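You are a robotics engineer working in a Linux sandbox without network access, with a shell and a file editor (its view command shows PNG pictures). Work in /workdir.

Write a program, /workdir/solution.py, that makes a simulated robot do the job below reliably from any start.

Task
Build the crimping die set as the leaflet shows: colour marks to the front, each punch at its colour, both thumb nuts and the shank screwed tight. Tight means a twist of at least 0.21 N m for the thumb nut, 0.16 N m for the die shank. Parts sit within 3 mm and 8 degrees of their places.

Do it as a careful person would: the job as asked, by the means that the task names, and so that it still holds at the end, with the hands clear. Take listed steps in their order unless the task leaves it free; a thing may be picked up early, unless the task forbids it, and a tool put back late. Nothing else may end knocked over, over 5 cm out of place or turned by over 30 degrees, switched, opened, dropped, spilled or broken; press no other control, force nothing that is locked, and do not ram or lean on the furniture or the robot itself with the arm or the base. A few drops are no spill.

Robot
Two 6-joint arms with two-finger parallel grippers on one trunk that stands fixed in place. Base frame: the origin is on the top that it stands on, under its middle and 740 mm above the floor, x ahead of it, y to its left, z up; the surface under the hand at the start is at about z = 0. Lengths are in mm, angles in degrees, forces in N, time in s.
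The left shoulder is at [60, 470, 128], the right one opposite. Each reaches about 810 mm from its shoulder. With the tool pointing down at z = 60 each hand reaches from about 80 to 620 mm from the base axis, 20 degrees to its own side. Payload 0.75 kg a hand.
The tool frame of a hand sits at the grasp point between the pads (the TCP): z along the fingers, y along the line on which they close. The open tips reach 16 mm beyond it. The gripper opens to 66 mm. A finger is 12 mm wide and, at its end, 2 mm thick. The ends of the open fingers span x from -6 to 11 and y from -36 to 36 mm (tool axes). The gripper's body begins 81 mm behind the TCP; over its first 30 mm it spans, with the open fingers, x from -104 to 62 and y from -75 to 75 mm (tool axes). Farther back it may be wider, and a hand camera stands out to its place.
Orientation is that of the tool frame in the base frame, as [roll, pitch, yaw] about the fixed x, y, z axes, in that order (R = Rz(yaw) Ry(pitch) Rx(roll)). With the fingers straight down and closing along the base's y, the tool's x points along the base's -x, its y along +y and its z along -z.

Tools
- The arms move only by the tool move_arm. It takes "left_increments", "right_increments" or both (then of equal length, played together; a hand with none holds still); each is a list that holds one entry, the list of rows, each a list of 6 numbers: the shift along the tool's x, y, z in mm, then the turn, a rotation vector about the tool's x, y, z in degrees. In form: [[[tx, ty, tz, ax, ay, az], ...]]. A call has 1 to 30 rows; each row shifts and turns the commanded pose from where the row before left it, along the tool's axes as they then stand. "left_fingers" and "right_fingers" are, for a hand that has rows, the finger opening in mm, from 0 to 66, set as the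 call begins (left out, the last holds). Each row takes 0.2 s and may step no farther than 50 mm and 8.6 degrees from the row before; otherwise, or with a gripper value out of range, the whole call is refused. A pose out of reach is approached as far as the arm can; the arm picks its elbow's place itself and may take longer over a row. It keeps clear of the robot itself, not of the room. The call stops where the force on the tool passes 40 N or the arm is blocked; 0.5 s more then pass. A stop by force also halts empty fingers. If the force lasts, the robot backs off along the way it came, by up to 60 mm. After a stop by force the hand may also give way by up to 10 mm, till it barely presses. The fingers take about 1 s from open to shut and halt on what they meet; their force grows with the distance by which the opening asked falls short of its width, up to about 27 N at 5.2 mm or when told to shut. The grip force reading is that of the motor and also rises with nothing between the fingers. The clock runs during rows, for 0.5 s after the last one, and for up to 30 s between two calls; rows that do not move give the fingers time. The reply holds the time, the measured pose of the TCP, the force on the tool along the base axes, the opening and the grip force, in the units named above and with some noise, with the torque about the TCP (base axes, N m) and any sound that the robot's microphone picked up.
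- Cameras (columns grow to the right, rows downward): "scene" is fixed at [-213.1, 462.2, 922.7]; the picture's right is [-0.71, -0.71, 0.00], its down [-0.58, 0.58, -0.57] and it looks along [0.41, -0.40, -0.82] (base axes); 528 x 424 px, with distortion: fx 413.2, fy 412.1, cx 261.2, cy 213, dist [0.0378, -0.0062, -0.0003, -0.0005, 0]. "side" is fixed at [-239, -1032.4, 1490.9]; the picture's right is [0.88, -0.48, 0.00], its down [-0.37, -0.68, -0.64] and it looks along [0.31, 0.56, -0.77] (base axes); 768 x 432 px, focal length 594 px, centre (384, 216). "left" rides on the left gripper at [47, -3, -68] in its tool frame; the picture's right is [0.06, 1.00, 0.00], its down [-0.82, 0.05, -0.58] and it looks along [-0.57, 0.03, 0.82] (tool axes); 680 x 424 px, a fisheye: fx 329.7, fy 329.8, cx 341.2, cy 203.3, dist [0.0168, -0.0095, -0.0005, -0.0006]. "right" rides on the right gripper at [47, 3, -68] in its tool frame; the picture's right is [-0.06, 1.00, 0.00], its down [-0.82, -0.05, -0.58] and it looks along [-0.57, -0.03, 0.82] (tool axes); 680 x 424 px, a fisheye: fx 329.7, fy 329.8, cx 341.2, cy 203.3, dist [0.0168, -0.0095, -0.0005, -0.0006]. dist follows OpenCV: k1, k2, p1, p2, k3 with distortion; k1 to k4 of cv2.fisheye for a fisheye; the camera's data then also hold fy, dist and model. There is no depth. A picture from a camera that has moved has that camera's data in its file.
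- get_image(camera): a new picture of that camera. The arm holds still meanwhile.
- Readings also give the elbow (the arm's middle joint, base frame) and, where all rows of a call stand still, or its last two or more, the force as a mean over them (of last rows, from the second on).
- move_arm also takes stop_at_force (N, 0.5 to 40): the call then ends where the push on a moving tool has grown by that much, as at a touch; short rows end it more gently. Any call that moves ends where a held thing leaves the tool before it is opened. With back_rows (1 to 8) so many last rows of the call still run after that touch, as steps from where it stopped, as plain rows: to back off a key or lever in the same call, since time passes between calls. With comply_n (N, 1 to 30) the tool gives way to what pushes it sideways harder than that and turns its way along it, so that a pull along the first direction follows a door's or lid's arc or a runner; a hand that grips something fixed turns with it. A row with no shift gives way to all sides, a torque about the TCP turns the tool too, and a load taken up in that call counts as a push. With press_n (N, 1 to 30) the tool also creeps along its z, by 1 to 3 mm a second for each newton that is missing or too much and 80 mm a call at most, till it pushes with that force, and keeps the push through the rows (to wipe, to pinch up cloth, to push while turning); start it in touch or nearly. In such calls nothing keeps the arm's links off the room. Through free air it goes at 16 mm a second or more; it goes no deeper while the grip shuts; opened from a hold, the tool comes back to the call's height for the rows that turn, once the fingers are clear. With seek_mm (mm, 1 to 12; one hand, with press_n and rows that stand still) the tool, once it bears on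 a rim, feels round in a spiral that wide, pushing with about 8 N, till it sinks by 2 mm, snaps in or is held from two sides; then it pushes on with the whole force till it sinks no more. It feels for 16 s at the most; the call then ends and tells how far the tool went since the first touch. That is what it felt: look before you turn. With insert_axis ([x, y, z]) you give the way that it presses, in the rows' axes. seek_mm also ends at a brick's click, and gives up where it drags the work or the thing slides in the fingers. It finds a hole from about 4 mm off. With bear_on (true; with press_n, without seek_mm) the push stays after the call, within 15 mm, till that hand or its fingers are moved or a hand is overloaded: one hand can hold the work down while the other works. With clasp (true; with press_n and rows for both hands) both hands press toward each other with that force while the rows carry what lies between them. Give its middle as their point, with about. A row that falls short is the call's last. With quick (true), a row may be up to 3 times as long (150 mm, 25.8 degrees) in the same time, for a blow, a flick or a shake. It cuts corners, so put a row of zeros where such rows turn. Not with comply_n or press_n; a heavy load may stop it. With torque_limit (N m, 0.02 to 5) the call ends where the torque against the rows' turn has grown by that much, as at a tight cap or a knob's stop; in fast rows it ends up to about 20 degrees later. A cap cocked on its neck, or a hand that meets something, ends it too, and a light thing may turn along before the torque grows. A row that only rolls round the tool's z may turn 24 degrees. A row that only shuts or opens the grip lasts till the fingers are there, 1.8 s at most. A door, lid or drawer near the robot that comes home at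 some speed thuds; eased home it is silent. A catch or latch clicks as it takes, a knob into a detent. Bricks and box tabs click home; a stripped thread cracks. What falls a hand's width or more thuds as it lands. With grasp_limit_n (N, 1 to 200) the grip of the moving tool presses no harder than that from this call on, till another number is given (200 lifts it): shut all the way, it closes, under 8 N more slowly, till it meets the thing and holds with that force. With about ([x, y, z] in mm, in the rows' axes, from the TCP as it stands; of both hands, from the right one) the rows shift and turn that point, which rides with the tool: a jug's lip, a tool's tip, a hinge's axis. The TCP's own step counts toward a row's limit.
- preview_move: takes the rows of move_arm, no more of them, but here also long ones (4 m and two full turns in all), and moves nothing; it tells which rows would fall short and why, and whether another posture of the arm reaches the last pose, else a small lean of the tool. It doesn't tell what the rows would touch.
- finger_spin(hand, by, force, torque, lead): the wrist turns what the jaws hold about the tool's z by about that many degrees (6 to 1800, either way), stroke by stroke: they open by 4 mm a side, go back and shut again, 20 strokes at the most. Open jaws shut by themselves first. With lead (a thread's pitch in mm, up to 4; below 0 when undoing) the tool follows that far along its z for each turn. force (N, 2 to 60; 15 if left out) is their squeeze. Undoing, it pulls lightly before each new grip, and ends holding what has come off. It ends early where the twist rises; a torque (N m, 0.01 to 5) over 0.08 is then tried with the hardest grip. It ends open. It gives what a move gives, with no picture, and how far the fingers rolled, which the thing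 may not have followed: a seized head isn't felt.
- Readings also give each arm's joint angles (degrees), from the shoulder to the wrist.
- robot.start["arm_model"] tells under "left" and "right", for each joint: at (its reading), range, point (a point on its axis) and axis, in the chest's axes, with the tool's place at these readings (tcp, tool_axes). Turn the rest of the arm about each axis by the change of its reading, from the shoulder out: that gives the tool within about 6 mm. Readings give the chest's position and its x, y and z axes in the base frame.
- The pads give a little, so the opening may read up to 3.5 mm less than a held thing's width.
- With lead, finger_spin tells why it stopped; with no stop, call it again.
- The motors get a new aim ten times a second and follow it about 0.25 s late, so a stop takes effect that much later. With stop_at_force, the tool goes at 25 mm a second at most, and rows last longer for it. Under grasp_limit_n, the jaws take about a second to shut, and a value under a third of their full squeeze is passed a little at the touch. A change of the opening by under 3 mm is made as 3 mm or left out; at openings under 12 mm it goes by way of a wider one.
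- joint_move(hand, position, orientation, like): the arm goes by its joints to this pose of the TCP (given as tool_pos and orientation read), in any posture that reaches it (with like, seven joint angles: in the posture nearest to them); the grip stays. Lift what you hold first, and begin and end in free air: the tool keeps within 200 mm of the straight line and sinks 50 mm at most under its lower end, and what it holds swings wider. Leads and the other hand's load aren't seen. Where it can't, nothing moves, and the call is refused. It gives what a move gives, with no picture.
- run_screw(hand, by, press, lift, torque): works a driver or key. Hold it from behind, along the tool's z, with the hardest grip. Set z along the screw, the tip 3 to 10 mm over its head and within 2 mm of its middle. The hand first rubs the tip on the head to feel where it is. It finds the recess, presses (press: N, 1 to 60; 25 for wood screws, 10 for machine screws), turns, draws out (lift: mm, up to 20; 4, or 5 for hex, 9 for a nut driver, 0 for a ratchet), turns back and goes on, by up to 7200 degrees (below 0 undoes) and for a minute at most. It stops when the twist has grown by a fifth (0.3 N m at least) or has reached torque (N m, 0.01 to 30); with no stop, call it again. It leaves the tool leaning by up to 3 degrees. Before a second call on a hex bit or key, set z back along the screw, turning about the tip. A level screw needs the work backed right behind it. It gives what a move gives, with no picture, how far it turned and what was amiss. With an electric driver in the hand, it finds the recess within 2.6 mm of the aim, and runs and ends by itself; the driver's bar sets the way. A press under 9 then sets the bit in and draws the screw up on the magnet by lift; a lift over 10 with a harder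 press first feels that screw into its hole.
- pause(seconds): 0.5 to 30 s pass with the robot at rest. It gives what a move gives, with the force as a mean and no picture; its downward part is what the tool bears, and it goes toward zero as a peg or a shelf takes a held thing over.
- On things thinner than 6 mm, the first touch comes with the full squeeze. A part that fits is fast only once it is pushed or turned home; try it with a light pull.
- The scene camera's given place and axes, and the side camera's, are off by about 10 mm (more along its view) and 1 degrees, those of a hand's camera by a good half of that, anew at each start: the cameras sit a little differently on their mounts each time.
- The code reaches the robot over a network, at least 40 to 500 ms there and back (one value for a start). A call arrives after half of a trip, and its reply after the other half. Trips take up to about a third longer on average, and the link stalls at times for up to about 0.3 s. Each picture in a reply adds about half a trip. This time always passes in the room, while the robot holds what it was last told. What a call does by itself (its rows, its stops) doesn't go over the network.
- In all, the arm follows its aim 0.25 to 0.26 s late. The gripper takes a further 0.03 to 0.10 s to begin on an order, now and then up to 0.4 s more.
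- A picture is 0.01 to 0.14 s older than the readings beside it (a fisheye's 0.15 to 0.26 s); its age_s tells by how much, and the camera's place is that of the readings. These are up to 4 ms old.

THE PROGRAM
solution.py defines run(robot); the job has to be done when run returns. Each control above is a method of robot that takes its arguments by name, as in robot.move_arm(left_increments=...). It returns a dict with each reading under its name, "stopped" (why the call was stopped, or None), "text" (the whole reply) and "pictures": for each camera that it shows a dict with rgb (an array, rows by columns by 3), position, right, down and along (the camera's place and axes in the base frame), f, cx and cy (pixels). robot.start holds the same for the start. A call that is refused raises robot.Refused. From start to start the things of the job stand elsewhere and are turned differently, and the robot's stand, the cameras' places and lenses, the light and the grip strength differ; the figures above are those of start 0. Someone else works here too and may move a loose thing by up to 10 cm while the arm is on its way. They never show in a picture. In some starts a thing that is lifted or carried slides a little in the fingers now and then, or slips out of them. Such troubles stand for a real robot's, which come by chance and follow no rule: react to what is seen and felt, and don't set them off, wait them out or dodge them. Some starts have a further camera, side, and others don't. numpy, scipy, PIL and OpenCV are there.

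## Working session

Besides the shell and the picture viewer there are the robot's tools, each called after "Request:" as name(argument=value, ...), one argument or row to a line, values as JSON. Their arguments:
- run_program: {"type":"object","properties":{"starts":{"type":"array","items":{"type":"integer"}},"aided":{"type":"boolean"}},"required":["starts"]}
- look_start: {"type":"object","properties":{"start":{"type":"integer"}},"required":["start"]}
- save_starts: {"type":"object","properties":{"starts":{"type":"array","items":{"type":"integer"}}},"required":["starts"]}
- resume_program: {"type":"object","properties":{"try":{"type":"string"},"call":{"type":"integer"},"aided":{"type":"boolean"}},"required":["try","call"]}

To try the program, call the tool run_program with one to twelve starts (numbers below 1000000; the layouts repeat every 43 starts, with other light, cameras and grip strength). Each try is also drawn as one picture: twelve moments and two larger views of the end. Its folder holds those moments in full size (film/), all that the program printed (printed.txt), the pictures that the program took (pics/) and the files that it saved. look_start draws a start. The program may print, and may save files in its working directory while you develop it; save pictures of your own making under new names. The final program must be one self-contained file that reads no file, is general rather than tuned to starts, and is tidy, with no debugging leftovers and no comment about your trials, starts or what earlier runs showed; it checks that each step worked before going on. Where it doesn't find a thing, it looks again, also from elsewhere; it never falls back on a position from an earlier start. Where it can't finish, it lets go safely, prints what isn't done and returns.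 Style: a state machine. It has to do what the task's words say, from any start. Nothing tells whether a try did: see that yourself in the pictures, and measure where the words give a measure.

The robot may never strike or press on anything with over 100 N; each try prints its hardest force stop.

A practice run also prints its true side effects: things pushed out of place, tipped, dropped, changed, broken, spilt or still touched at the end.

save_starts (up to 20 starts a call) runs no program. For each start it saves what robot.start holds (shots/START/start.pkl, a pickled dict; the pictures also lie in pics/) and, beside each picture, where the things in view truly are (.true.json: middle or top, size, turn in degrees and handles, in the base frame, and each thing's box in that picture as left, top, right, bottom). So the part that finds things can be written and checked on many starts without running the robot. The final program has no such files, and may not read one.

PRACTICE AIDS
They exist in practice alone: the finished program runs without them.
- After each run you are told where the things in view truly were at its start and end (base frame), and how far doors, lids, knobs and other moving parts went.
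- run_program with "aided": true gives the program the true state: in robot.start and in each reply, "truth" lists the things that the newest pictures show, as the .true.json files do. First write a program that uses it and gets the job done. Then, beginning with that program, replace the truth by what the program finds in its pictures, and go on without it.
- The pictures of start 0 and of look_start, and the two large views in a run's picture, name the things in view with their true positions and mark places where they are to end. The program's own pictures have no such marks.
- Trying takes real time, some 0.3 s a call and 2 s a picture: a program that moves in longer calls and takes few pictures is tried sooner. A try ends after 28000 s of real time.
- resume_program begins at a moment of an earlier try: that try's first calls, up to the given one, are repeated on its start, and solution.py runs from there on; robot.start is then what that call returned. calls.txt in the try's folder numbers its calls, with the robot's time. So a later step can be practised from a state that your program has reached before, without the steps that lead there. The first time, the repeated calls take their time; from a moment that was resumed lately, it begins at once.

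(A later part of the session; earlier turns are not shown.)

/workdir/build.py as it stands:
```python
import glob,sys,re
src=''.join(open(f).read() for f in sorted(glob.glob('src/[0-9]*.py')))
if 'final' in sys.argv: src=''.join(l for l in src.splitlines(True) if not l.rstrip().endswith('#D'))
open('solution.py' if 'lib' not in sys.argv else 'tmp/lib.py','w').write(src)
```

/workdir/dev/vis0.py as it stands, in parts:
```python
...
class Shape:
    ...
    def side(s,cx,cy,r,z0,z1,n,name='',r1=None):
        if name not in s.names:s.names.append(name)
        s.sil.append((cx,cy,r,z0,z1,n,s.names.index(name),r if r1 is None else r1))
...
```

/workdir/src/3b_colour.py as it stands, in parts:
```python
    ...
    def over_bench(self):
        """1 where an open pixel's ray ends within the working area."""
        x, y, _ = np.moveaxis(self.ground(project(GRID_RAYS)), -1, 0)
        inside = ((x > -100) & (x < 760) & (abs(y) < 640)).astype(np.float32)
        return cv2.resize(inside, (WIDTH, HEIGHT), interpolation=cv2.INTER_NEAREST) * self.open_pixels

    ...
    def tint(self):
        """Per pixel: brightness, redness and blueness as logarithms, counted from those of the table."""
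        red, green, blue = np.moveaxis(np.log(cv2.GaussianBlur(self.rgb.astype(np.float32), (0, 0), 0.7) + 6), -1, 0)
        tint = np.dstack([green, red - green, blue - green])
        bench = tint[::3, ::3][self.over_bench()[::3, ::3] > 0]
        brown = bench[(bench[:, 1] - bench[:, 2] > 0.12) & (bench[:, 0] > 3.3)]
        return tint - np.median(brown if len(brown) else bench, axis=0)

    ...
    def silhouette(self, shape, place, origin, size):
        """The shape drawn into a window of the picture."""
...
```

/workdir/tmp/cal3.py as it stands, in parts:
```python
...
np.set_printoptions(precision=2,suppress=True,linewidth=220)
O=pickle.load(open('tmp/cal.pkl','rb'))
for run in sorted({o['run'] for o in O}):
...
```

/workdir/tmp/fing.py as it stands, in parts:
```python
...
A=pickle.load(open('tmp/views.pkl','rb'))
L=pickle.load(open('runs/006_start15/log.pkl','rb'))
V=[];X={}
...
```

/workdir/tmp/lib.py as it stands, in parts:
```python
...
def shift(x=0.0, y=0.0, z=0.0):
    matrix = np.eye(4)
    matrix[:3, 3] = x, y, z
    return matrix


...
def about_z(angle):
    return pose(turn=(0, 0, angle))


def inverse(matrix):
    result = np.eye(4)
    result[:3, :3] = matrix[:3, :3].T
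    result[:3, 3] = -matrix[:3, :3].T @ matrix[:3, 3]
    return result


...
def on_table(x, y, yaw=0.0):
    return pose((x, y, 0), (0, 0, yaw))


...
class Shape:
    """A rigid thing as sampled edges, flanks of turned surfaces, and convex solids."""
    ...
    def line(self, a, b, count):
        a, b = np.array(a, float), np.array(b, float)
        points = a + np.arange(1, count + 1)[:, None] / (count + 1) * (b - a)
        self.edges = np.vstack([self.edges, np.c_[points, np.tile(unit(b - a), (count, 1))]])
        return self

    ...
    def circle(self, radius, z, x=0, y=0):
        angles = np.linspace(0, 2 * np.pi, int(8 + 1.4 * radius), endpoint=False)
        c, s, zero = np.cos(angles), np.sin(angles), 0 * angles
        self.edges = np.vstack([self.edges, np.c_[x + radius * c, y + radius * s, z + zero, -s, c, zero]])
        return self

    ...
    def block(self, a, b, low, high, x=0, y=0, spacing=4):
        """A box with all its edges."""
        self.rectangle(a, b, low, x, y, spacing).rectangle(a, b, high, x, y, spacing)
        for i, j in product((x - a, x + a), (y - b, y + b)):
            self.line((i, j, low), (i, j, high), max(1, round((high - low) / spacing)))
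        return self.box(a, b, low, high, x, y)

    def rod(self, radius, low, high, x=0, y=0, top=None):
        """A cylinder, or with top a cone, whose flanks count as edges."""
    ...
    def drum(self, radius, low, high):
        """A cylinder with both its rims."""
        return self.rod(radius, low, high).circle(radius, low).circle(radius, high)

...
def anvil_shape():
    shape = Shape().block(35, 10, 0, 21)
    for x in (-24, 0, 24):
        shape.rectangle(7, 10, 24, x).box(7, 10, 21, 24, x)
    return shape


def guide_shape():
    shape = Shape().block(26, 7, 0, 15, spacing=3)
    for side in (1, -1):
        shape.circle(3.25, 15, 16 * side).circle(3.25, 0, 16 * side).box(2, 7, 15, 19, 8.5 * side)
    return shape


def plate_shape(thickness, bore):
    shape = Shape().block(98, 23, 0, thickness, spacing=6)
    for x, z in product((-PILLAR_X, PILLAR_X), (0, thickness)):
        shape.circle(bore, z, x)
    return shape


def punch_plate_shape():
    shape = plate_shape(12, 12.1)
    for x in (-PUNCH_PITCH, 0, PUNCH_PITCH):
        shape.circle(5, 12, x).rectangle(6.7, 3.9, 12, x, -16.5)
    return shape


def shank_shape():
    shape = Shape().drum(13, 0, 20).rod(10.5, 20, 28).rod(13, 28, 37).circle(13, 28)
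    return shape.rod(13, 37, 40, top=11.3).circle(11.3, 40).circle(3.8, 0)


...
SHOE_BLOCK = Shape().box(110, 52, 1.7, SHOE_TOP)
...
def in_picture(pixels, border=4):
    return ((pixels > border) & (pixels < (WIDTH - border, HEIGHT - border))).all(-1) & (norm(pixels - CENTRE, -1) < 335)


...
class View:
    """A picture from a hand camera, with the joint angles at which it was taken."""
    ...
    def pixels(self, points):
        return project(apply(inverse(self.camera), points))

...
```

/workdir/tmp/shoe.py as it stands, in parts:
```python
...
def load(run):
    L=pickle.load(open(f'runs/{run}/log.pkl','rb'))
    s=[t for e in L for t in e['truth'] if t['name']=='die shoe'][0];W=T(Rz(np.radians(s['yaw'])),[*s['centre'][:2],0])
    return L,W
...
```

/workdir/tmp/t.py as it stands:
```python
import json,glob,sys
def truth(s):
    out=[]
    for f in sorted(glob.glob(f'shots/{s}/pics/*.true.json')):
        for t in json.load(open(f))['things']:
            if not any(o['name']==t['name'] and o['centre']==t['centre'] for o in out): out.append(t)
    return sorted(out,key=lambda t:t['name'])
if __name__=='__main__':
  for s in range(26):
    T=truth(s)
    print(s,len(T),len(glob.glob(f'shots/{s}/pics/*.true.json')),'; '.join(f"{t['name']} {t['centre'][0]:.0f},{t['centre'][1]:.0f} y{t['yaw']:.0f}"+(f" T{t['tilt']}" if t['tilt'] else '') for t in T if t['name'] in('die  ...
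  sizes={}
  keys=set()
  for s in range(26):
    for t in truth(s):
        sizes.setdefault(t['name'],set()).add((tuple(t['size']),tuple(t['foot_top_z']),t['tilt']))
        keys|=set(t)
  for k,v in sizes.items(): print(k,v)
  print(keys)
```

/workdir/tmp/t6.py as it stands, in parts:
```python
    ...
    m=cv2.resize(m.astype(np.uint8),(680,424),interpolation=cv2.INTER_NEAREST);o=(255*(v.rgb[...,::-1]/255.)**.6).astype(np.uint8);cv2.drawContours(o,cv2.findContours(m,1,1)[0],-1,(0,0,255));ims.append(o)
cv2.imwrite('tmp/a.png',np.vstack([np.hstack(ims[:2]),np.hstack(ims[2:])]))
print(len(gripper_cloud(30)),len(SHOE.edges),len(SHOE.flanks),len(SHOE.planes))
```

```bash
cd /workdir; ls runs/011_start0 | head -8 | tr '\n' ' '; cut -c1-230 runs/011_start0/notes.txt | grep -v calib | head -50; tail -1 runs/011_start0/notes.txt; cat > tmp/vs.py <<'E'
import sys,cv2,numpy as np,pickle,glob
# usage: vs.py run cols scale box idx
run,cols,sc=sys.argv[1],int(sys.argv[2]),float(sys.argv[3]);x0,y0,x1,y1=eval(sys.argv[4]);idx=eval(sys.argv[5])
d=glob.glob(f'runs/{run}*')[0];V=pickle.load(open(d+'/log.pkl','rb'))[0];ims=[]
for i in idx:
    im=np.ascontiguousarray(np.load(f'{d}/v{i:03d}.npy')[y0:y1,x0:x1,::-1][::-1,::-1]);im=cv2.resize(im,None,fx=sc,fy=sc,interpolation=cv2.INTER_CUBIC if sc>1 else cv2.INTER_AREA)
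    cv2.putText(im,f"{i} {V[i]['side'][0]} {V[i]['tag']}",(5,18),0,0.55,(0,255,255),2);ims.append(im)
while len(ims)%cols: ims.append(ims[0]*0)
cv2.imwrite('tmp/a.png',np.vstack([np.hstack(ims[i:i+cols]) for i in range(0,len(ims),cols)]))
E
python tmp/vs.py 011_start0 4 0.58 0,0,680,424 "range(16)"
```

```text
cal.pkl calls.txt film film.png log.pkl notes.txt pics printed.txt fingers 0 0.99 [-1.7 -0.8  1.9  0.3  0.4 -0.4]
fingers 1 0.99 [ 0.  0. -0. -0.  0. -0.]
fingers 2 0.92 [ 0.1  0.  -0.2 -0.   0.  -0. ]
fingers 8 0.99 [-9.7 -0.   9.2 -0.1  0.1  0.3]
fingers 9 0.96 [0.5 0.  0.  0.1 0.  0.1]
fingers 10 1.00 [ 0.  -0.  -0.   0.1  0.1  0. ]
guess 5 0.87 443 [ 259.5 -185.1    0.3] 32.60
guess 7 0.88 468 [ 258.  -182.2    0.2] 32.69
guess 4 0.87 345 [ 258.  -187.8   -0.3] 32.61
guess 0 0.77 342 [ 253.4 -186.    -1.2] 32.61
guess 16 0.93 424 [ 260.5 -187.4    5.5] 30.42
shoe 16 left 0.93 424 [-0.8 -5.7  5.5 -1.  -1.7 -2.3]
shoe 17 left 0.91 348 [-0.2 -2.2 -1.1 -0.6 -2.1 -2.4]
shoe 18 left 0.93 391 [-0.3  0.9 -0.5  0.1 -0.5  0.9]
shoe 19 left 0.94 467 [ 0.4 -0.1 -0.1  0.   0.  -0. ]
shoe 20 left 0.93 483 [-0.4 -0.4 -0.3 -0.1  0.2 -0.2]
shoe 21 left 0.88 475 [-0.7  0.2 -0.5 -0.   0.1 -0. ]
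shoe 22 left 0.88 478 [ 1.   0.1  0.4 -0.1 -0.1  0.1]
shoe 23 left 0.84 451 [ 0.3  0.1  0.3 -0.  -0.2  0.2]
guess 24 0.25 418 [ 193.5 -224.6   -4.1] 31.94
shoe 24 right 0.25 418 [-66.   -5.4  -4.1  -0.6  -0.6   1. ]
guess 25 0.79 420 [ 257.8 -184.9   -0.3] 32.73
shoe 25 right 0.79 420 [ 9.5 -4.4 -0.3 -0.6  0.2  1.8]
shoe 26 right 0.78 385 [ 6.2 -8.7 -5.  -1.2  0.5  0.6]
shoe 27 right 0.84 354 [2.2 6.9 0.  0.8 0.7 1.3]
shoe 28 right 0.86 428 [ 4.9  0.3  3.2 -0.1 -0.7  0.1]
shoe 29 right 0.73 467 [-0.4  1.6 -1.   0.2  0.4  0.2]
shoe 30 right 0.83 337 [ 0.1  0.1  0.1  0.1  0.2 -0. ]
shoe 31 right 0.83 432 [0.4 0.4 0.7 0.2 0.1 0. ]
shoe 0 right 0.77 342 [-0.7  0.1  1.  -0.   0.   0. ]
shoe 1 right 0.92 192 [-1.1 -0.   0.2  0.2  0.3  0.1]
shoe 2 right 0.84 110 [-0.7 -0.7  0.2 -0.   0.1  0. ]
shoe 3 right 0.00 0 [0. 0. 0. 0. 0. 0.]
shoe 4 right 0.86 346 [-0.6 -0.8 -0.4  0.1  0.2  0. ]
shoe 5 right 0.88 443 [ 0.1 -0.3  0.1 -0.   0.1 -0.1]
shoe 6 right 0.81 287 [ 0.3  0.5  0.9 -0.1  0.3 -0.1]
shoe 7 right 0.88 467 [ 0.4  0.4  1.  -0.1 -0.1  0. ]
shoe 8 left 0.00 0 [0. 0. 0. 0. 0. 0.]
shoe 9 left 0.89 150 [ 0.8  2.4  0.3  0.1 -0.  -0. ]
shoe 10 left 0.81 203 [-0.6  1.7 -3.8  0.4 -0.2 -0.1]
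shoe 11 left 0.96 222 [-0.5  0.3 -2.2  0.3 -0.1  0.1]
shoe 12 left 0.00 0 [0. 0. 0. 0. 0. 0.]
shoe 13 left 0.00 0 [0. 0. 0. 0. 0. 0.]
shoe 14 left 0.97 74 [-2.4  2.3  0.7  0.9  0.9 -0.3]
shoe 15 left 0.00 0 [0. 0. 0. 0. 0. 0.]
calib [ 255.6 -183.3   31.6] [16, 13] 0.82 [-0.2 -0.   0.   0.4 -0.4  1.   0.4 -0.9 -2.4 -0.4  0.3  0.6 -2.1 -1.2  0.4] [  0.6   0.1  -0.1  -2.    0.5  -1.2   0.6  -2.9 -13.2  -0.1  -0.1  -0.4   2.1   1.2   0.1]
```

View /workdir/tmp/a.png

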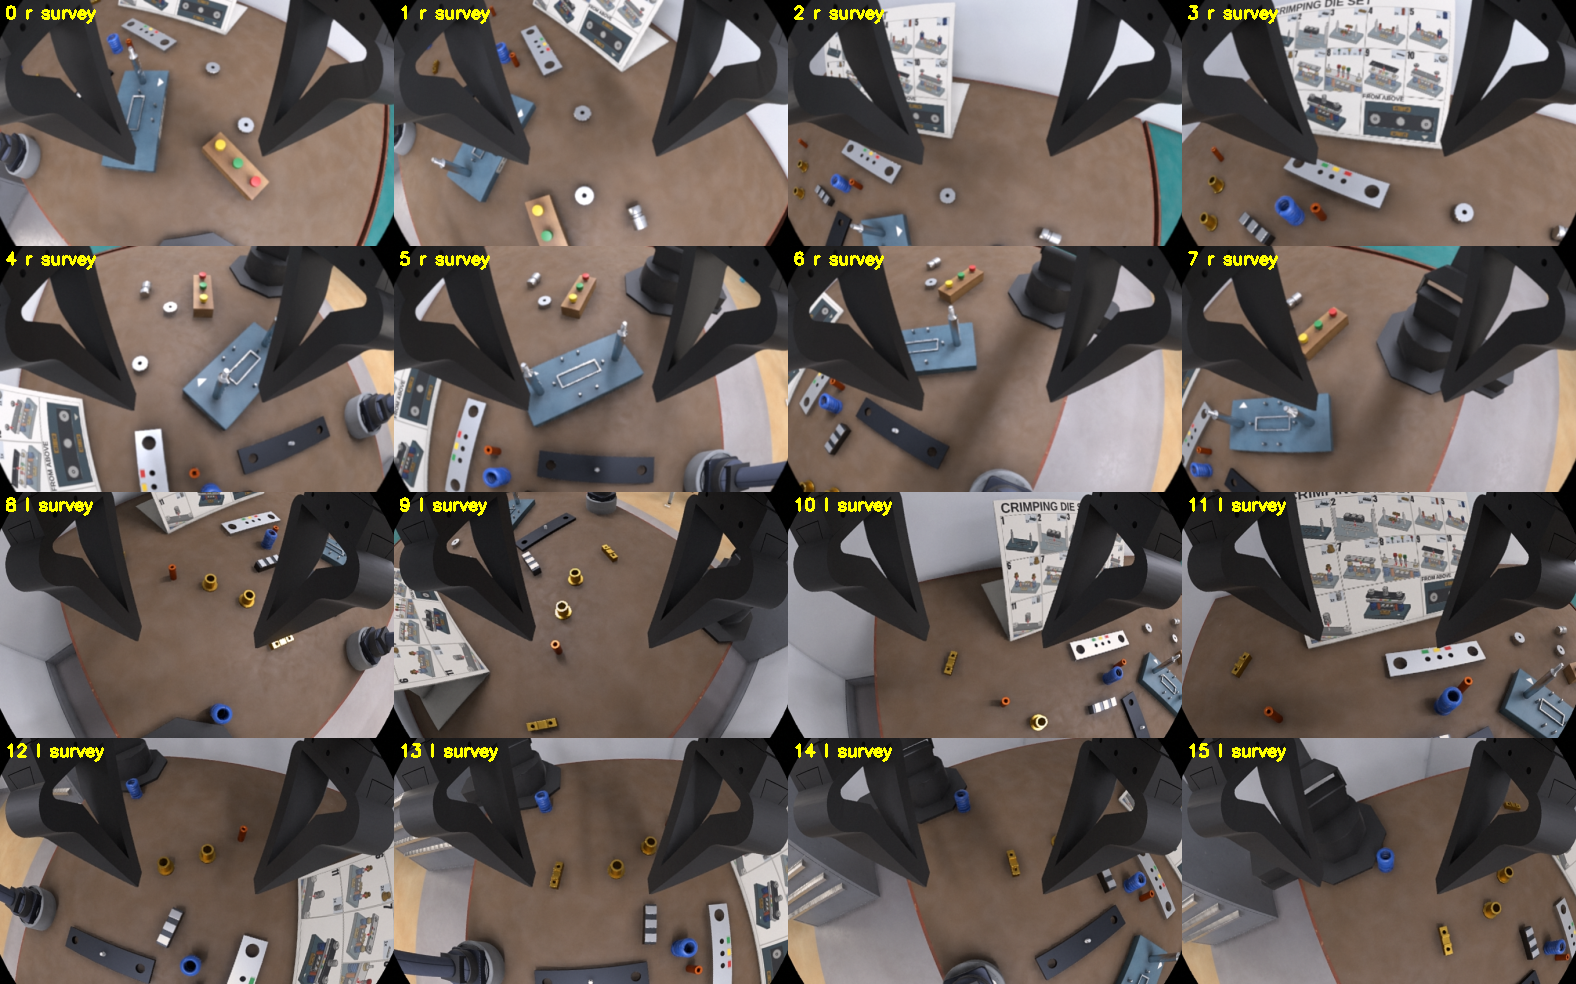

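Request:
run_program(
  starts=[2,5,9,14,17,21,24],
)

```text
start 2: the program ran to its end; ended at 142 s after 70 calls; force stops 0; side effects: none; picture: runs/012_start2/film.png
truly, at the start (base frame, mm): die shoe middle [220.0, -52.0, 63.0], turned -2.0 degrees; anvil middle [407.0, 65.0, 12.0], turned 84.0 degrees; strip guide middle [233.0, 66.0, 10.0], turned -168.0 degrees; stop post middle [224.0, 107.0, 20.0], turned -19.0 degrees; die spring middle [418.0, 230.0, 25.0], turned -108.0 degrees; guide bush middle [320.0, 336.0, 14.0], turned 115.0 degrees; strip guide middle [337.0, 400.0, 10.0], turned -26.0 degrees; stop post middle [191.0, 316.0, 20.0], turned 112.0 degrees; die spring middle [85.0, 252.0, 25.0], turned -147.0 degrees; guide bush middle [113.0, 159.0, 14.0], turned -88.0 degrees; punch plate middle [314.0, 126.0, 6.0], turned 88.0 degrees; wire punch middle [135.0, -331.0, 26.0], turned -96.0 degrees; sleeve punch middle [144.0, -248.0, 26.0], turned -96.0 degrees; trim punch middle [140.0, -289.0, 26.0], turned -96.0 degrees; top plate middle [414.0, -202.0, 11.0], turned 106.0 degrees; thumb nut middle [239.0, -251.0, 8.0], turned -79.0 degrees
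truly, at the end (base frame, mm): die shoe middle [220.0, -52.0, 63.0], turned -2.0 degrees; anvil middle [407.0, 65.0, 12.0], turned 84.0 degrees; strip guide middle [233.0, 66.0, 10.0], turned -168.0 degrees; stop post middle [224.0, 107.0, 20.0], turned -19.0 degrees; die spring middle [418.0, 230.0, 25.0], turned -108.0 degrees; guide bush middle [320.0, 336.0, 14.0], turned 115.0 degrees; strip guide middle [337.0, 400.0, 10.0], turned -26.0 degrees; stop post middle [191.0, 316.0, 20.0], turned 112.0 degrees; die spring middle [85.0, 252.0, 25.0], turned -147.0 degrees; guide bush middle [113.0, 159.0, 14.0], turned -88.0 degrees; punch plate middle [314.0, 126.0, 6.0], turned 88.0 degrees; wire punch middle [135.0, -331.0, 26.0], turned -96.0 degrees; sleeve punch middle [144.0, -248.0, 26.0], turned -96.0 degrees; trim punch middle [140.0, -289.0, 26.0], turned -96.0 degrees; top plate middle [414.0, -202.0, 11.0], turned 106.0 degrees; thumb nut middle [239.0, -251.0, 8.0], turned -79.0 degrees
139.3 14.063365848

start 5: the program crashed; ended at 118 s after 61 calls; force stops 0; side effects: none; picture: runs/012_start5/film.png
truly, at the start (base frame, mm): die shoe middle [172.0, -34.0, 63.0], turned 100.0 degrees; anvil middle [378.0, 384.0, 12.0], turned -86.0 degrees; strip guide middle [360.0, 263.0, 10.0], turned 146.0 degrees; stop post middle [254.0, 135.0, 20.0], turned -85.0 degrees; die spring middle [287.0, 309.0, 25.0], turned -126.0 degrees; guide bush middle [280.0, 67.0, 14.0], turned -140.0 degrees; strip guide middle [275.0, 457.0, 10.0], turned -86.0 degrees; stop post middle [177.0, 193.0, 20.0], turned 155.0 degrees; die spring middle [466.0, 360.0, 25.0], turned 112.0 degrees; guide bush middle [213.0, 347.0, 14.0],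 turned -90.0 degrees; punch plate middle [451.0, -18.0, 6.0], turned 93.0 degrees; wire punch middle [83.0, -302.0, 26.0], turned -104.0 degrees; sleeve punch middle [104.0, -221.0, 26.0], turned -104.0 degrees; trim punch middle [93.0, -261.0, 26.0], turned -104.0 degrees; top plate middle [455.0, -278.0, 11.0], turned 67.0 degrees; thumb nut middle [304.0, -219.0, 8.0], turned -125.0 degrees
truly, at the end (base frame, mm): die shoe middle [172.0, -34.0, 63.0], turned 100.0 degrees; anvil middle [378.0, 384.0, 12.0], turned -86.0 degrees; strip guide middle [360.0, 263.0, 10.0], turned 146.0 degrees; stop post middle [254.0, 135.0, 20.0], turned -85.0 degrees; die spring middle [287.0, 309.0, 25.0], turned -126.0 degrees; guide bush middle [280.0, 67.0, 14.0], turned -140.0 degrees; strip guide middle [275.0, 457.0, 10.0], turned -86.0 degrees; stop post middle [177.0, 193.0, 20.0], turned 155.0 degrees; die spring middle [466.0, 360.0, 25.0], turned 112.0 degrees; guide bush middle [213.0, 347.0, 14.0], turned -90.0 degrees; punch plate middle [451.0, -18.0, 6.0], turned 93.0 degrees; wire punch middle [83.0, -302.0, 26.0], turned -104.0 degrees; sleeve punch middle [104.0, -221.0, 26.0], turned -104.0 degrees; trim punch middle [93.0, -261.0, 26.0], turned -104.0 degrees; top plate middle [455.0, -278.0, 11.0], turned 67.0 degrees; thumb nut middle [304.0, -219.0, 8.0], turned -125.0 degrees
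Traceback (most recent call last):
  File "solution.py", line 935, in run
    job.calibrate_arms()
    ~~~~~~~~~~~~~~~~~~^^
  File "solution.py", line 921, in calibrate_arms
    self.travel(arm, tool)
    ~~~~~~~~~~~^^^^^^^^^^^
  File "solution.py", line 840, in travel
    arm.sweep(route(arm, goal, self.bench.obstacles(), gripper_cloud(OPEN)), opening)
              ~~~~~^^^^^^^^^^^^^^^^^^^^^^^^^^^^^^^^^^^^^^^^^^^^^^^^^^^^^^^^
  File "solution.py", line 806, in route
    raise Trouble(f"no clear way for the {arm.side} arm")
<run_path>.Trouble: no clear way for the right arm

start 9: the program ran to its end; ended at 123 s after 69 calls; force stops 0; side effects: none; picture: runs/012_start9/film.png
truly, at the start (base frame, mm): die shoe middle [307.0, 43.0, 63.0], turned -96.0 degrees; anvil middle [262.0, 226.0, 12.0], turned -8.0 degrees; strip guide middle [429.0, 9.0, 10.0], turned -105.0 degrees; stop post middle [331.0, 270.0, 20.0], turned 6.0 degrees; die spring middle [142.0, 215.0, 25.0], turned 68.0 degrees; guide bush middle [543.0, 449.0, 14.0], turned 60.0 degrees; strip guide middle [184.0, -80.0, 10.0], turned -41.0 degrees; stop post middle [176.0, 359.0, 20.0], turned 138.0 degrees; die spring middle [455.0, 314.0, 25.0], turned 158.0 degrees; guide bush middle [285.0, 308.0, 14.0], turned -175.0 degrees; punch plate middle [441.0, 158.0, 6.0], turned 82.0 degrees; wire punch middle [191.0, -319.0, 26.0], turned -82.0 degrees; sleeve punch middle [179.0, -236.0, 26.0], turned -82.0 degrees; trim punch middle [185.0, -277.0, 26.0], turned -82.0 degrees; top plate middle [482.0, -168.0, 11.0], turned 106.0 degrees; thumb nut middle [268.0, -195.0, 8.0], turned -121.0 degrees
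truly, at the end (base frame, mm): die shoe middle [307.0, 43.0, 63.0], turned -96.0 degrees; anvil middle [262.0, 226.0, 12.0], turned -8.0 degrees; strip guide middle [429.0, 9.0, 10.0], turned -105.0 degrees; stop post middle [331.0, 270.0, 20.0], turned 6.0 degrees; die spring middle [142.0, 215.0, 25.0], turned 68.0 degrees; guide bush middle [543.0, 449.0, 14.0], turned 60.0 degrees; strip guide middle [184.0, -80.0, 10.0], turned -41.0 degrees; stop post middle [176.0, 359.0, 20.0], turned 138.0 degrees; die spring middle [455.0, 314.0, 25.0], turned 158.0 degrees; guide bush middle [285.0, 308.0, 14.0], turned -175.0 degrees; punch plate middle [441.0, 158.0, 6.0], turned 82.0 degrees; wire punch middle [191.0, -319.0, 26.0], turned -82.0 degrees; sleeve punch middle [179.0, -236.0, 26.0], turned -82.0 degrees; trim punch middle [185.0, -277.0, 26.0], turned -82.0 degrees; top plate middle [482.0, -168.0, 11.0], turned 106.0 degrees; thumb nut middle [268.0, -195.0, 8.0], turned -121.0 degrees
120.7 14.348576507

start 14: the program ran to its end; ended at 113 s after 69 calls; force stops 0; side effects: none; picture: runs/012_start14/film.png
truly, at the start (base frame, mm): die shoe middle [292.0, -154.0, 63.0], turned -170.0 degrees; anvil middle [438.0, 194.0, 12.0], turned -167.0 degrees; strip guide middle [418.0, 340.0, 10.0], turned -156.0 degrees; stop post middle [151.0, 210.0, 20.0], turned 34.0 degrees; die spring middle [538.0, 280.0, 25.0], turned 164.0 degrees; guide bush middle [254.0, 338.0, 14.0], turned 88.0 degrees; strip guide middle [172.0, -13.0, 10.0], turned 20.0 degrees; stop post middle [209.0, 123.0, 20.0], turned -170.0 degrees; die spring middle [206.0, 222.0, 25.0], turned -95.0 degrees; guide bush middle [288.0, 117.0,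 14.0], turned 58.0 degrees; punch plate middle [396.0, 34.0, 6.0], turned -98.0 degrees; wire punch middle [178.0, -339.0, 26.0], turned -52.0 degrees; sleeve punch middle [359.0, -326.0, 22.0], turned 33.0 degrees; trim punch middle [152.0, -306.0, 26.0], turned -52.0 degrees; top plate middle [454.0, -220.0, 11.0], turned -90.0 degrees; thumb nut middle [323.0, -265.0, 8.0], turned 160.0 degrees
truly, at the end (base frame, mm): die shoe middle [292.0, -154.0, 63.0], turned -170.0 degrees; anvil middle [438.0, 194.0, 12.0], turned -167.0 degrees; strip guide middle [418.0, 340.0, 10.0], turned -156.0 degrees; stop post middle [151.0, 210.0, 20.0], turned 34.0 degrees; die spring middle [538.0, 280.0, 25.0], turned 164.0 degrees; guide bush middle [254.0, 338.0, 14.0], turned 88.0 degrees; strip guide middle [172.0, -13.0, 10.0], turned 20.0 degrees; stop post middle [209.0, 123.0, 20.0], turned -170.0 degrees; die spring middle [206.0, 222.0, 25.0], turned -95.0 degrees; guide bush middle [288.0, 117.0, 14.0], turned 58.0 degrees; punch plate middle [396.0, 34.0, 6.0], turned -98.0 degrees; wire punch middle [178.0, -339.0, 26.0], turned -52.0 degrees; sleeve punch middle [359.0, -326.0, 22.0], turned 33.0 degrees; trim punch middle [152.0, -306.0, 26.0], turned -52.0 degrees; top plate middle [454.0, -220.0, 11.0], turned -90.0 degrees; thumb nut middle [323.0, -265.0, 8.0], turned 160.0 degrees
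111.2 10.551244322

start 17: the program ran to its end; ended at 143 s after 69 calls; force stops 0; side effects: none; picture: runs/012_start17/film.png
truly, at the start (base frame, mm): die shoe middle [261.0, -7.0, 63.0], turned -71.0 degrees; anvil middle [578.0, 219.0, 12.0], turned -24.0 degrees; strip guide middle [148.0, 347.0, 10.0], turned 72.0 degrees; stop post middle [365.0, 181.0, 20.0], turned -125.0 degrees; die spring middle [295.0, 193.0, 25.0], turned 81.0 degrees; guide bush middle [154.0, 236.0, 14.0], turned 57.0 degrees; strip guide middle [438.0, 261.0, 10.0], turned 88.0 degrees; stop post middle [199.0, 143.0, 20.0], turned 140.0 degrees; die spring middle [347.0, 235.0, 25.0], turned -66.0 degrees; guide bush middle [324.0, 371.0, 14.0], turned 68.0 degrees; punch plate middle [454.0, -11.0, 6.0], turned -88.0 degrees; wire punch middle [262.0, -285.0, 26.0], turned -62.0 degrees; sleeve punch middle [223.0, -210.0, 26.0], turned -62.0 degrees; trim punch middle [243.0, -247.0, 26.0], turned -62.0 degrees; top plate middle [471.0, -252.0, 11.0], turned -113.0 degrees; thumb nut middle [335.0, -213.0, 8.0], turned -105.0 degrees
truly, at the end (base frame, mm): die shoe middle [261.0, -7.0, 63.0], turned -71.0 degrees; anvil middle [578.0, 219.0, 12.0], turned -24.0 degrees; strip guide middle [148.0, 347.0, 10.0], turned 72.0 degrees; stop post middle [365.0, 181.0, 20.0], turned -125.0 degrees; die spring middle [295.0, 193.0, 25.0], turned 81.0 degrees; guide bush middle [154.0, 236.0, 14.0], turned 57.0 degrees; strip guide middle [438.0, 261.0, 10.0], turned 88.0 degrees; stop post middle [199.0, 143.0, 20.0], turned 140.0 degrees; die spring middle [347.0, 235.0, 25.0], turned -66.0 degrees; guide bush middle [324.0, 371.0, 14.0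], turned 68.0 degrees; punch plate middle [454.0, -11.0, 6.0], turned -88.0 degrees; wire punch middle [262.0, -285.0, 26.0], turned -62.0 degrees; sleeve punch middle [223.0, -210.0, 26.0], turned -62.0 degrees; trim punch middle [243.0, -247.0, 26.0], turned -62.0 degrees; top plate middle [471.0, -252.0, 11.0], turned -113.0 degrees; thumb nut middle [335.0, -213.0, 8.0], turned -105.0 degrees
139.3 12.096837326

start 21: the program ran to its end; ended at 128 s after 70 calls; force stops 0; side effects: none; picture: runs/012_start21/film.png
truly, at the start (base frame, mm): die shoe middle [307.0, -45.0, 63.0], turned -99.0 degrees; anvil middle [144.0, 57.0, 12.0], turned 150.0 degrees; strip guide middle [439.0, 319.0, 10.0], turned -25.0 degrees; stop post middle [305.0, 419.0, 20.0], turned -36.0 degrees; die spring middle [375.0, 123.0, 25.0], turned -167.0 degrees; guide bush middle [515.0, 345.0, 14.0], turned -36.0 degrees; strip guide middle [202.0, 357.0, 10.0], turned 59.0 degrees; stop post middle [263.0, 165.0, 20.0], turned -117.0 degrees; die spring middle [174.0, 261.0, 25.0], turned 22.0 degrees; guide bush middle [210.0, 192.0, 14.0], turned -171.0 degrees; punch plate middle [474.0, 148.0, 6.0], turned 91.0 degrees; wire punch middle [158.0, -280.0, 26.0], turned -55.0 degrees; sleeve punch middle [110.0, -211.0, 26.0], turned -55.0 degrees; trim punch middle [134.0, -246.0, 26.0], turned -55.0 degrees; top plate middle [436.0, -196.0, 11.0], turned -87.0 degrees; thumb nut middle [309.0, -273.0, 8.0], turned 108.0 degrees
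truly, at the end (base frame, mm): die shoe middle [307.0, -45.0, 63.0], turned -99.0 degrees; anvil middle [144.0, 57.0, 12.0], turned 150.0 degrees; strip guide middle [439.0, 319.0, 10.0], turned -25.0 degrees; stop post middle [305.0, 419.0, 20.0], turned -36.0 degrees; die spring middle [375.0, 123.0, 25.0], turned -167.0 degrees; guide bush middle [515.0, 345.0, 14.0], turned -36.0 degrees; strip guide middle [202.0, 357.0, 10.0], turned 59.0 degrees; stop post middle [263.0, 165.0, 20.0], turned -117.0 degrees; die spring middle [174.0, 261.0, 25.0], turned 22.0 degrees; guide bush middle [210.0, 192.0, 14.0], turned -171.0 degrees; punch plate middle [474.0, 148.0, 6.0], turned 91.0 degrees; wire punch middle [158.0, -280.0, 26.0], turned -55.0 degrees; sleeve punch middle [110.0, -211.0, 26.0], turned -55.0 degrees; trim punch middle [134.0, -246.0, 26.0], turned -55.0 degrees; top plate middle [436.0, -196.0, 11.0], turned -87.0 degrees; thumb nut middle [309.0, -273.0, 8.0], turned 108.0 degrees
125.4 14.411802328

start 24: the program crashed; ended at 1 s after 1 calls; force stops 0; side effects: none; picture: runs/012_start24/film.png
truly, at the start (base frame, mm): die shoe middle [240.0, -155.0, 63.0], turned -16.0 degrees; anvil middle [307.0, 12.0, 12.0], turned -24.0 degrees; strip guide middle [296.0, 365.0, 10.0], turned 6.0 degrees; stop post middle [193.0, 101.0, 20.0], turned -123.0 degrees; die spring middle [268.0, 83.0, 25.0], turned -74.0 degrees; guide bush middle [283.0, 148.0, 14.0], turned 128.0 degrees; strip guide middle [499.0, 306.0, 10.0], turned -160.0 degrees; stop post middle [343.0, 200.0, 20.0], turned 94.0 degrees; die spring middle [416.0, 242.0, 25.0], turned 75.0 degrees; guide bush middle [420.0, 130.0, 14.0], turned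 43.0 degrees; punch plate middle [459.0, -8.0, 6.0], turned -78.0 degrees; wire punch middle [285.0, -437.0, 26.0], turned -96.0 degrees; sleeve punch middle [293.0, -354.0, 26.0], turned -96.0 degrees; trim punch middle [289.0, -395.0, 26.0], turned -96.0 degrees; top plate middle [558.0, -327.0, 11.0], turned -79.0 degrees; thumb nut middle [442.0, -224.0, 8.0], turned -157.0 degrees
truly, at the end (base frame, mm): die shoe middle [240.0, -155.0, 63.0], turned -16.0 degrees; anvil middle [307.0, 12.0, 12.0], turned -24.0 degrees; strip guide middle [296.0, 365.0, 10.0], turned 6.0 degrees; stop post middle [193.0, 101.0, 20.0], turned -123.0 degrees; die spring middle [268.0, 83.0, 25.0], turned -74.0 degrees; guide bush middle [283.0, 148.0, 14.0], turned 128.0 degrees; strip guide middle [499.0, 306.0, 10.0], turned -160.0 degrees; stop post middle [343.0, 200.0, 20.0], turned 94.0 degrees; die spring middle [416.0, 242.0, 25.0], turned 75.0 degrees; guide bush middle [420.0, 130.0, 14.0], turned 43.0 degrees; punch plate middle [459.0, -8.0, 6.0], turned -78.0 degrees; wire punch middle [285.0, -437.0, 26.0], turned -96.0 degrees; sleeve punch middle [293.0, -354.0, 26.0], turned -96.0 degrees; trim punch middle [289.0, -395.0, 26.0], turned -96.0 degrees; top plate middle [558.0, -327.0, 11.0], turned -79.0 degrees; thumb nut middle [442.0, -224.0, 8.0], turned -157.0 degrees
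Traceback (most recent call last):
  File "solution.py", line 934, in run
    job.survey()
    ~~~~~~~~~~^^
  File "solution.py", line 898, in survey
    view = self.view_of(arm, (x, side * y, 0), (350, 420), (-12, 0, 12), "survey")
  File "solution.py", line 852, in view_of
    self.travel(arm, tool, OPEN)
    ~~~~~~~~~~~^^^^^^^^^^^^^^^^^
  File "solution.py", line 840, in travel
    arm.sweep(route(arm, goal, self.bench.obstacles(), gripper_cloud(OPEN)), opening)
              ~~~~~^^^^^^^^^^^^^^^^^^^^^^^^^^^^^^^^^^^^^^^^^^^^^^^^^^^^^^^^
  File "solution.py", line 806, in route
    raise Trouble(f"no clear way for the {arm.side} arm")
<run_path>.Trouble: no clear way for the right arm
```

```bash
cd /workdir; for s in 2 5 9 14 17 21; do echo $s $(grep calib runs/012_start$s/notes.txt | tail -1 | cut -c1-210); grep -E "^(shoe|fingers)" runs/012_start$s/notes.txt | awk '{printf "%s ", ($1=="shoe")?$4:"f"$3} END{print ""}'; grep STOP runs/012_start$s/notes.txt; done
cat > tmp/sag.py <<'E'
import sys,glob; sys.path.insert(0,'tmp')
from lib import *
np.set_printoptions(precision=2)
for d in sorted(glob.glob('runs/01[12]_*')):
  if not os.path.exists(d+'/log.pkl'):continue
  M=pickle.load(open(d+'/log.pkl','rb'))[1]
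  for side in('right','left'):
    m=[x for x in M if x[0]==side]
    if len(m)<10:continue
    b,a,q=(np.array([x[i] for x in m]) for i in(2,3,4));lag=a-q;s=np.sign(q-b);r=np.radians(q)
    hand=np.sin(r[:,1]+r[:,2])*np.cos(r[:,4])+np.cos(r[:,1]+r[:,2])*np.sin(r[:,4])*np.cos(r[:,3]);fore=np.sin(r[:,1]+r[:,2]);up=np.sin(r[:,1]+.197)
    out=[]
    for j,F in enumerate([[],[up,fore],[fore,hand],[np.sin(r[:,3])*np.sin(r[:,4])*fore],[hand],[]]):
        X=np.c_[tuple([s[:,j]]+F)];c=np.linalg.lstsq(X,lag[:,j],rcond=None)[0];out.append(f"{c} {np.std(X@c-lag[:,j]):.2f}")
    print(d[9:],side[0],' | '.join(out))
E
python tmp/sag.py; python -c "
import pickle;s=pickle.load(open('shots/24/start.pkl','rb'));print(s['right_tool_pos'],s['right_orientation'],s['left_tool_pos'])
import glob
print([pickle.load(open(f'shots/{i}/start.pkl','rb'))['right_tool_pos'] for i in range(0,26,3)])"
```

```text
2 calib [221.2 -51. -1.5] [17, 10] 0.89 [-0.4 0.2 -0.2 2.3 -0.1 -2.7 0. -1.3 13.9 0.2 0.4 0. 2.1 -0.8 0.2] [ 0. 0.1 -0. 0.8 0.1 -0.8 10.7 -5.6 2.9 -0.1 0.4 0.2 -2.1 0.8 1.3]
f0.97 f0.97 f0.99 f0.26 f0.25 f0.46 0.82 0.86 0.74 0.84 0.93 0.85 0.82 0.82 0.82 0.89 0.77 0.86 0.88 0.76 0.86 0.87 0.79 0.80 0.76 1.00 0.87 0.84 0.83 0.91 0.65 0.00 0.00 0.97 0.90 1.00 0.96 0.00 
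5 calib [162. -36.4 99.9] [6, 8] 0.61 [ 0.4 -0.1 0.3 -0.5 2. -2.6 -4.4 -0.3 -8.3 -0.1 0.4 0. -1.2 -1.4 0.9] [ 0.3 -0.5 0.1 -2.5 1.1 -4.8 1. 2.1 2.6 -0.3 0.2 0.3 -0.7 0.5 -0.1]
f0.99 f0.99 f0.99 f1.00 f0.99 f0.96 0.82 0.83 0.58 0.51 0.43 0.75 0.87 0.86 0.21 0.83 0.81 0.79 
9 calib [303.4 45.7 84.4] [17, 15] 1.52 [-0.5 -0.4 -0. 2.6 1.8 -3.2 2.2 -2. -7.8 -0.1 0.2 0.5 4.2 -0.3 -1.1] [-0.2 0.2 0.1 1.7 0.2 -0.5 5.1 -3.7 0.1 -0.1 0.7 0.4 -4.2 0.3 1.6]
f0.99 f1.00 f0.94 f0.49 f0.56 f0.50 0.81 0.85 0.78 0.66 0.78 0.86 0.79 0.87 0.79 0.83 0.72 0.83 0.87 0.78 0.84 0.87 0.75 0.90 0.72 0.86 0.83 0.78 0.92 0.86 0.99 0.93 0.95 0.99 0.84 0.80 0.97 0.95 
14 calib [ 296.2 -159.6 9.6] [17, 6] 1.14 [-0.3 0.2 -0.2 0.5 -1.7 2.8 1.1 5.2 11.3 -0.4 -0.1 0.8 -3.5 -4.7 0.5] [ 0.7 -0.5 0.5 -4.9 -3.1 -0.2 -0.7 4.8 -8.6 0. -0.1 0.2 2.1 4.8 2.5]
f0.95 f0.99 f0.97 f0.99 f0.99 f1.00 0.51 0.87 0.30 0.29 0.29 0.33 0.28 0.34 0.83 0.84 0.73 0.87 0.83 0.81 0.83 0.88 0.85 0.85 0.90 1.00 0.81 0.87 0.88 0.84 0.68 0.00 0.85 0.98 0.00 0.00 0.91 0.00 
17 calib [263.9 -8.9 108.9] [15, 14] 1.11 [-0.6 -0.3 0.3 0.9 1. -4.6 2.2 -1.1 -2. -0. -0.1 -0.1 4.9 -0.6 0.8] [-0.3 -0.2 0.2 -0.1 -3.3 -2.1 -2. 0.7 11. 0. 0.1 -0.5 -5.6 0.6 1. ]
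f0.99 f0.97 f0.98 f0.99 f1.00 f0.99 0.81 0.81 0.38 0.58 0.83 0.80 0.87 0.85 0.82 0.37 0.39 0.67 0.85 0.77 0.87 0.87 0.84 1.00 0.89 0.98 0.89 0.83 0.87 0.81 0.95 0.00 0.00 1.00 0.93 0.84 0.90 0.93 
21 calib [310.1 -48.4 81.1] [17, 16] 0.89 [ 0.2 0.1 -0. -2. -0.3 -3.8 3.4 -2.2 1.7 0.4 -0.1 0.8 -1.1 0.1 -0. ] [-0. -0.1 -0.5 -1.4 -0.7 -2.4 0.1 -3.3 -0.9 -0.2 0.3 0. 1.1 -0.1 -1.6]
f0.96 f1.00 f0.95 f0.99 f1.00 f0.99 0.81 0.87 0.80 0.83 0.83 0.87 0.76 0.77 0.83 0.80 0.85 0.88 0.84 0.84 0.79 0.76 0.89 0.83 0.77 0.85 0.81 0.87 0.95 0.92 0.93 0.89 0.97 0.97 0.93 0.83 0.97 0.98 
start0 r [0.1] 0.24 | [ 0.44 -0.88 -0.42] 0.21 | [ 0.51 -0.66  0.3 ] 0.16 | [0.06 0.63] 0.15 | [ 0.16 -0.45] 0.17 | [0.23] 0.16
start0 l [0.24] 0.13 | [ 0.58 -1.26 -0.41] 0.18 | [ 0.35 -0.53 -0.2 ] 0.24 | [0.09 0.44] 0.14 | [ 0.12 -0.27] 0.16 | [0.28] 0.21
start14 r [0.27] 0.23 | [ 0.45 -0.88 -0.56] 0.14 | [ 0.34 -0.51 -0.3 ] 0.25 | [0.08 0.76] 0.10 | [ 0.04 -0.17] 0.20 | [0.33] 0.24
start14 l [0.4] 0.22 | [ 0.55 -1.27 -0.4 ] 0.36 | [ 0.39 -0.68 -0.81] 0.31 | [ 0.22 -0.  ] 0.14 | [0.18 0.35] 0.25 | [0.29] 0.28
start17 r [0.22] 0.18 | [ 0.57 -1.06 -0.43] 0.22 | [ 0.54 -0.59 -0.9 ] 0.21 | [0.03 0.48] 0.11 | [0.16 0.05] 0.16 | [0.38] 0.18
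start17 l [0.27] 0.09 | [ 0.48 -0.65 -0.47] 0.30 | [ 0.5  -0.71  0.19] 0.32 | [0.13 0.58] 0.15 | [ 0.13 -0.11] 0.21 | [0.33] 0.26
start2 r [0.28] 0.22 | [ 0.49 -0.73 -0.54] 0.31 | [ 0.48 -0.73 -0.25] 0.41 | [-0.01  0.94] 0.14 | [0.08 0.21] 0.33 | [0.28] 0.28
start2 l [0.3] 0.17 | [ 0.6  -1.22 -0.44] 0.36 | [ 0.41 -0.51  0.61] 0.59 | [0.09 0.88] 0.21 | [ 0.07 -0.93] 0.33 | [0.43] 0.23
start21 r [0.2] 0.22 | [ 0.65 -0.81 -0.62] 0.28 | [ 0.5  -0.74  0.52] 0.39 | [0.04 1.05] 0.14 | [ 0.11 -0.22] 0.25 | [0.29] 0.25
start21 l [0.43] 0.23 | [ 0.71 -1.47 -0.42] 0.27 | [ 0.53 -0.57  0.67] 0.55 | [0.21 0.46] 0.15 | [ 0.14 -0.64] 0.34 | [0.36] 0.22
start5 r [0.2] 0.21 | [ 0.59 -1.17 -0.48] 0.27 | [ 0.6  -0.52 -0.07] 0.10 | [0.11 0.57] 0.16 | [ 0.06 -0.67] 0.14 | [0.35] 0.24
start5 l [0.33] 0.16 | [ 0.52 -0.63 -0.58] 0.39 | [ 0.48 -0.77  1.3 ] 0.52 | [0.06 1.21] 0.16 | [ 0.09 -0.81] 0.28 | [0.23] 0.27
start9 r [0.28] 0.18 | [ 0.62 -0.92 -0.6 ] 0.24 | [ 0.56 -0.65  0.31] 0.34 | [0.09 0.36] 0.17 | [ 0.14 -0.37] 0.24 | [0.32] 0.21
start9 l [0.32] 0.11 | [ 0.53 -0.75 -0.59] 0.21 | [ 0.54 -0.57  0.36] 0.27 | [0.04 0.68] 0.11 | [ 0.  -1.3] 0.20 | [0.37] 0.23
[420.4, -349.6, 218.7] [-179.5, -1.0, -179.8] [348.0, 52.4, 216.5]
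[[394.0, -470.1, 201.7], [385.4, -266.6, 218.3], [311.8, -339.6, 348.3], [272.2, -93.6, 275.6], [246.3, -370.1, 317.9], [350.5, -30.1, 216.5], [324.0, -136.7, 217.8], [352.9, -222.3, 218.7], [420.4, -349.6, 218.7]]
```

```bash
cd /workdir; cat > src/4_parts.py <<'E'
# ---------------------------------------------------------------- the parts

@dataclass(frozen=True, eq=False)
class Kind:
    """A kind of part: how it looks, where it is pinched, and how it may be turned without a change."""
    name: str
    shape: Shape
    colour: str
    height: float
    width: float            # across the fingers
    pinch: float            # height of the finger tips over its foot
    turns: tuple = None     # None for a round part
    reversible: bool = False


ANVIL = Kind("anvil", anvil_shape(), "black and steel", 24, 20, 12, (0, 180))
GUIDE = Kind("strip guide", guide_shape(), "brass", 19, 14, 5, (0, 180))
POST = Kind("stop post", Shape().drum(7.05, 0, 40).circle(3.3, 39).circle(3.3, 1), "orange", 40, 14, 22, reversible=True)
SPRING = Kind("spring", Shape().drum(15.1, 1.7, 48.2).circle(8.2, 48.2).circle(8.2, 1.7), "blue", 50, 30, 28, reversible=True)
BUSH = Kind("guide bush", Shape().drum(15.8, 0, 3.8).rod(11.5, 3.8, 27).circle(11.5, 27).circle(8.2, 27).circle(8.2, 0),
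            "brass", 27, 23, 10)
PUNCH_PLATE = Kind("punch plate", punch_plate_shape(), "steel", 12, 46, 3, (0,))
PUNCH_SHAPE = Shape().drum(8.5, 34, 44).rod(4.55, 5, 34).rod(2, 0, 5, top=4.55)
PUNCHES = [Kind(colour + " punch", PUNCH_SHAPE, colour, 44, 17, 35.5) for colour in ("red", "yellow", "green")]
TOP_PLATE = Kind("top plate", plate_shape(10, 8.5).rod(3.95, 10, 21).circle(3, 22), "black", 22, 46, 2.5, (0, 180))
NUT = Kind("thumb nut", Shape().drum(15.6, 5, 16).circle(4.25, 16).rod(8, 0, 5).circle(4.25, 0), "steel", 16, 30, 5)
SHANK = Kind("shank", shank_shape(), "steel", 40, 26, 14)
RACK = Shape().block(61, 22, 0, 30, spacing=6)


E
python build.py lib; cat > tmp/data.py <<'E'
import sys,glob; sys.path.insert(0,'tmp')
from lib import *
import lib
from t import truth
KIND={'anvil':ANVIL,'strip guide':GUIDE,'stop post':POST,'die spring':SPRING,'guide bush':BUSH,'punch plate':PUNCH_PLATE,'wire punch':PUNCHES[0],'sleeve punch':PUNCHES[1],'trim punch':PUNCHES[2],'top plate':TOP_PLATE,'thumb nut':NUT}
class FArm(Arm):
    def __init__(s,side,err): s.side=side;s.errors=err;s.sightings=[];s.table=None
def load(run,final=True):
    d=glob.glob(f'runs/{run}')[0];V,M=pickle.load(open(d+'/log.pkl','rb'));shoe,err=pickle.load(open(d+'/cal.pkl','rb'))[:2];arms={k:FArm(k,e) for k,e in err.items()};views=[]
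    for i,v in enumerate(V):
        a=arms[v['side']] if final else FArm(v['side'],v['errors']);a.joints=v['joints'];a.gap=v['gap'];w=View(a,np.load(f'{d}/v{i:03d}.npy'));w.n=i;w.tag=v['tag'];views.append(w)
    Tr=truth(int(d.split('start')[1])%43);t=[t for t in Tr if t['name']=='die shoe'][0];W=on_table(*t['centre'][:2],t['yaw'])
    if W[:3,0]@shoe[:3,0]<0:shoe=shoe@about_z(180)
    D=shoe@inverse(W);things=[(KIND[t['name']],D@shift(z=round(t['foot_top_z'][0]))@on_table(*t['centre'][:2],t['yaw'])) for t in Tr if t['name'] in KIND]
    return views,shoe,things,arms
RUNS=['011_start0']+[f'012_start{s}' for s in(2,9,14,17,21)]
if __name__=='__main__':
    D={}
    for run in RUNS:
        views,shoe,things,_=load(run)
        for v in views[:16]:
            if run.endswith('14') and v.arm.side=='left':continue
            op=cv2.erode(v.open_pixels,np.ones((5,5)))>0;allm=np.zeros((424,680),np.uint8)
            for k,P in things+[(None,shoe)]:
                sh=SHOE_BLOCK if k is None else Shape().rod(8.5,34,44) if 'punch' in k.name and k is not PUNCH_PLATE else k.shape
                if not in_picture(v.pixels(P[:3,3]),-60) and k is not None:continue
                m=v.silhouette(sh,P,np.zeros(2),np.array([680,424]));allm|=m;m=(cv2.erode(m,np.ones((7,7),np.uint8))>0)&op
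                x=v.tint[m]
                if len(x)>10:D.setdefault('shoe' if k is None else k.name,[]).append(x[np.random.randint(len(x),size=40)])
            m=(cv2.dilate(allm,np.ones((9,9),np.uint8))==0)&(v.over_bench()>0)&op;x=v.tint[m];D.setdefault('rest',[]).append(x[np.random.randint(len(x),size=300)])
    col={'rest':(110,110,110),'shoe':(255,255,0),'anvil':(255,0,255),'strip guide':(0,170,170),'stop post':(0,120,255),'spring':(255,80,0),'guide bush':(0,110,110),'punch plate':(255,255,255),'red punch':(0,0,255),'yellow punch':(0,255,255),'green punch':(0,255,0),'top plate':(160,60,160),'thumb nut':(170,255,170)}
    a=np.zeros((640,700,3),np.uint8);b=np.zeros((640,700,3),np.uint8)
    for g in np.arange(-2,2.1,.5):
        for im in(a,b):
            cv2.line(im,(int(350+g*230),0),(int(350+g*230),640),(50,50,50));cv2.line(im,(0,int(260-g*200)),(700,int(260-g*200)),(50,50,50));cv2.putText(im,str(g),(int(350+g*230),635),0,.4,(255,255,255));cv2.putText(im,str(g),(0,int(260-g*200)),0,.4,(255,255,255))
    for k,c in col.items():
        x=np.vstack(D[k]);print(k,*[np.percentile(x[:,j],[10,50,90]).round(2).tolist() for j in range(3)])
        for l,r,bl in x[:: max(1,len(x)//(6000 if k=='rest' else 700))]:
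            cv2.circle(a,(int(350+r*230),int(260-bl*200)),1,c,-1);cv2.circle(b,(int(350+(bl-r)*230),int(260-l*200)),1,c,-1)
    cv2.imwrite('tmp/a.png',np.hstack([a,b]))
E
python tmp/data.py
```

```text
rest [-0.29, 0.01, 0.21] [-0.17, -0.0, 0.02] [-0.03, 0.0, 0.17]
shoe [-0.29, 0.15, 0.4] [-0.42, -0.38, -0.28] [0.24, 0.29, 0.31]
anvil [-1.39, -0.06, 0.77] [-0.21, -0.19, -0.02] [0.05, 0.19, 0.24]
strip guide [-0.88, -0.11, 0.43] [0.01, 0.1, 0.25] [-1.24, -0.82, -0.57]
stop post [-1.34, -1.02, -0.22] [0.46, 0.73, 0.84] [-1.24, -0.8, -0.36]
spring [-1.0, -0.37, 0.07] [-0.71, -0.57, -0.41] [0.66, 0.77, 0.85]
guide bush [-1.35, -0.4, 0.22] [0.03, 0.23, 0.29] [-1.7, -1.12, -0.56]
punch plate [-0.37, 0.49, 0.85] [-0.21, -0.19, -0.06] [0.09, 0.19, 0.22]
red punch [-0.86, -0.12, 0.18] [0.35, 0.6, 0.86] [0.04, 0.15, 0.18]
yellow punch [0.24, 0.64, 0.79] [-0.17, -0.09, 0.01] [-0.99, -0.6, -0.28]
green punch [-0.14, 0.4, 0.56] [-0.86, -0.71, -0.55] [-0.35, -0.22, -0.1]
top plate [-1.02, -0.72, -0.32] [-0.24, -0.22, -0.15] [0.21, 0.27, 0.29]
thumb nut [-0.01, 0.53, 0.84] [-0.2, -0.19, -0.16] [0.15, 0.19, 0.21]
```

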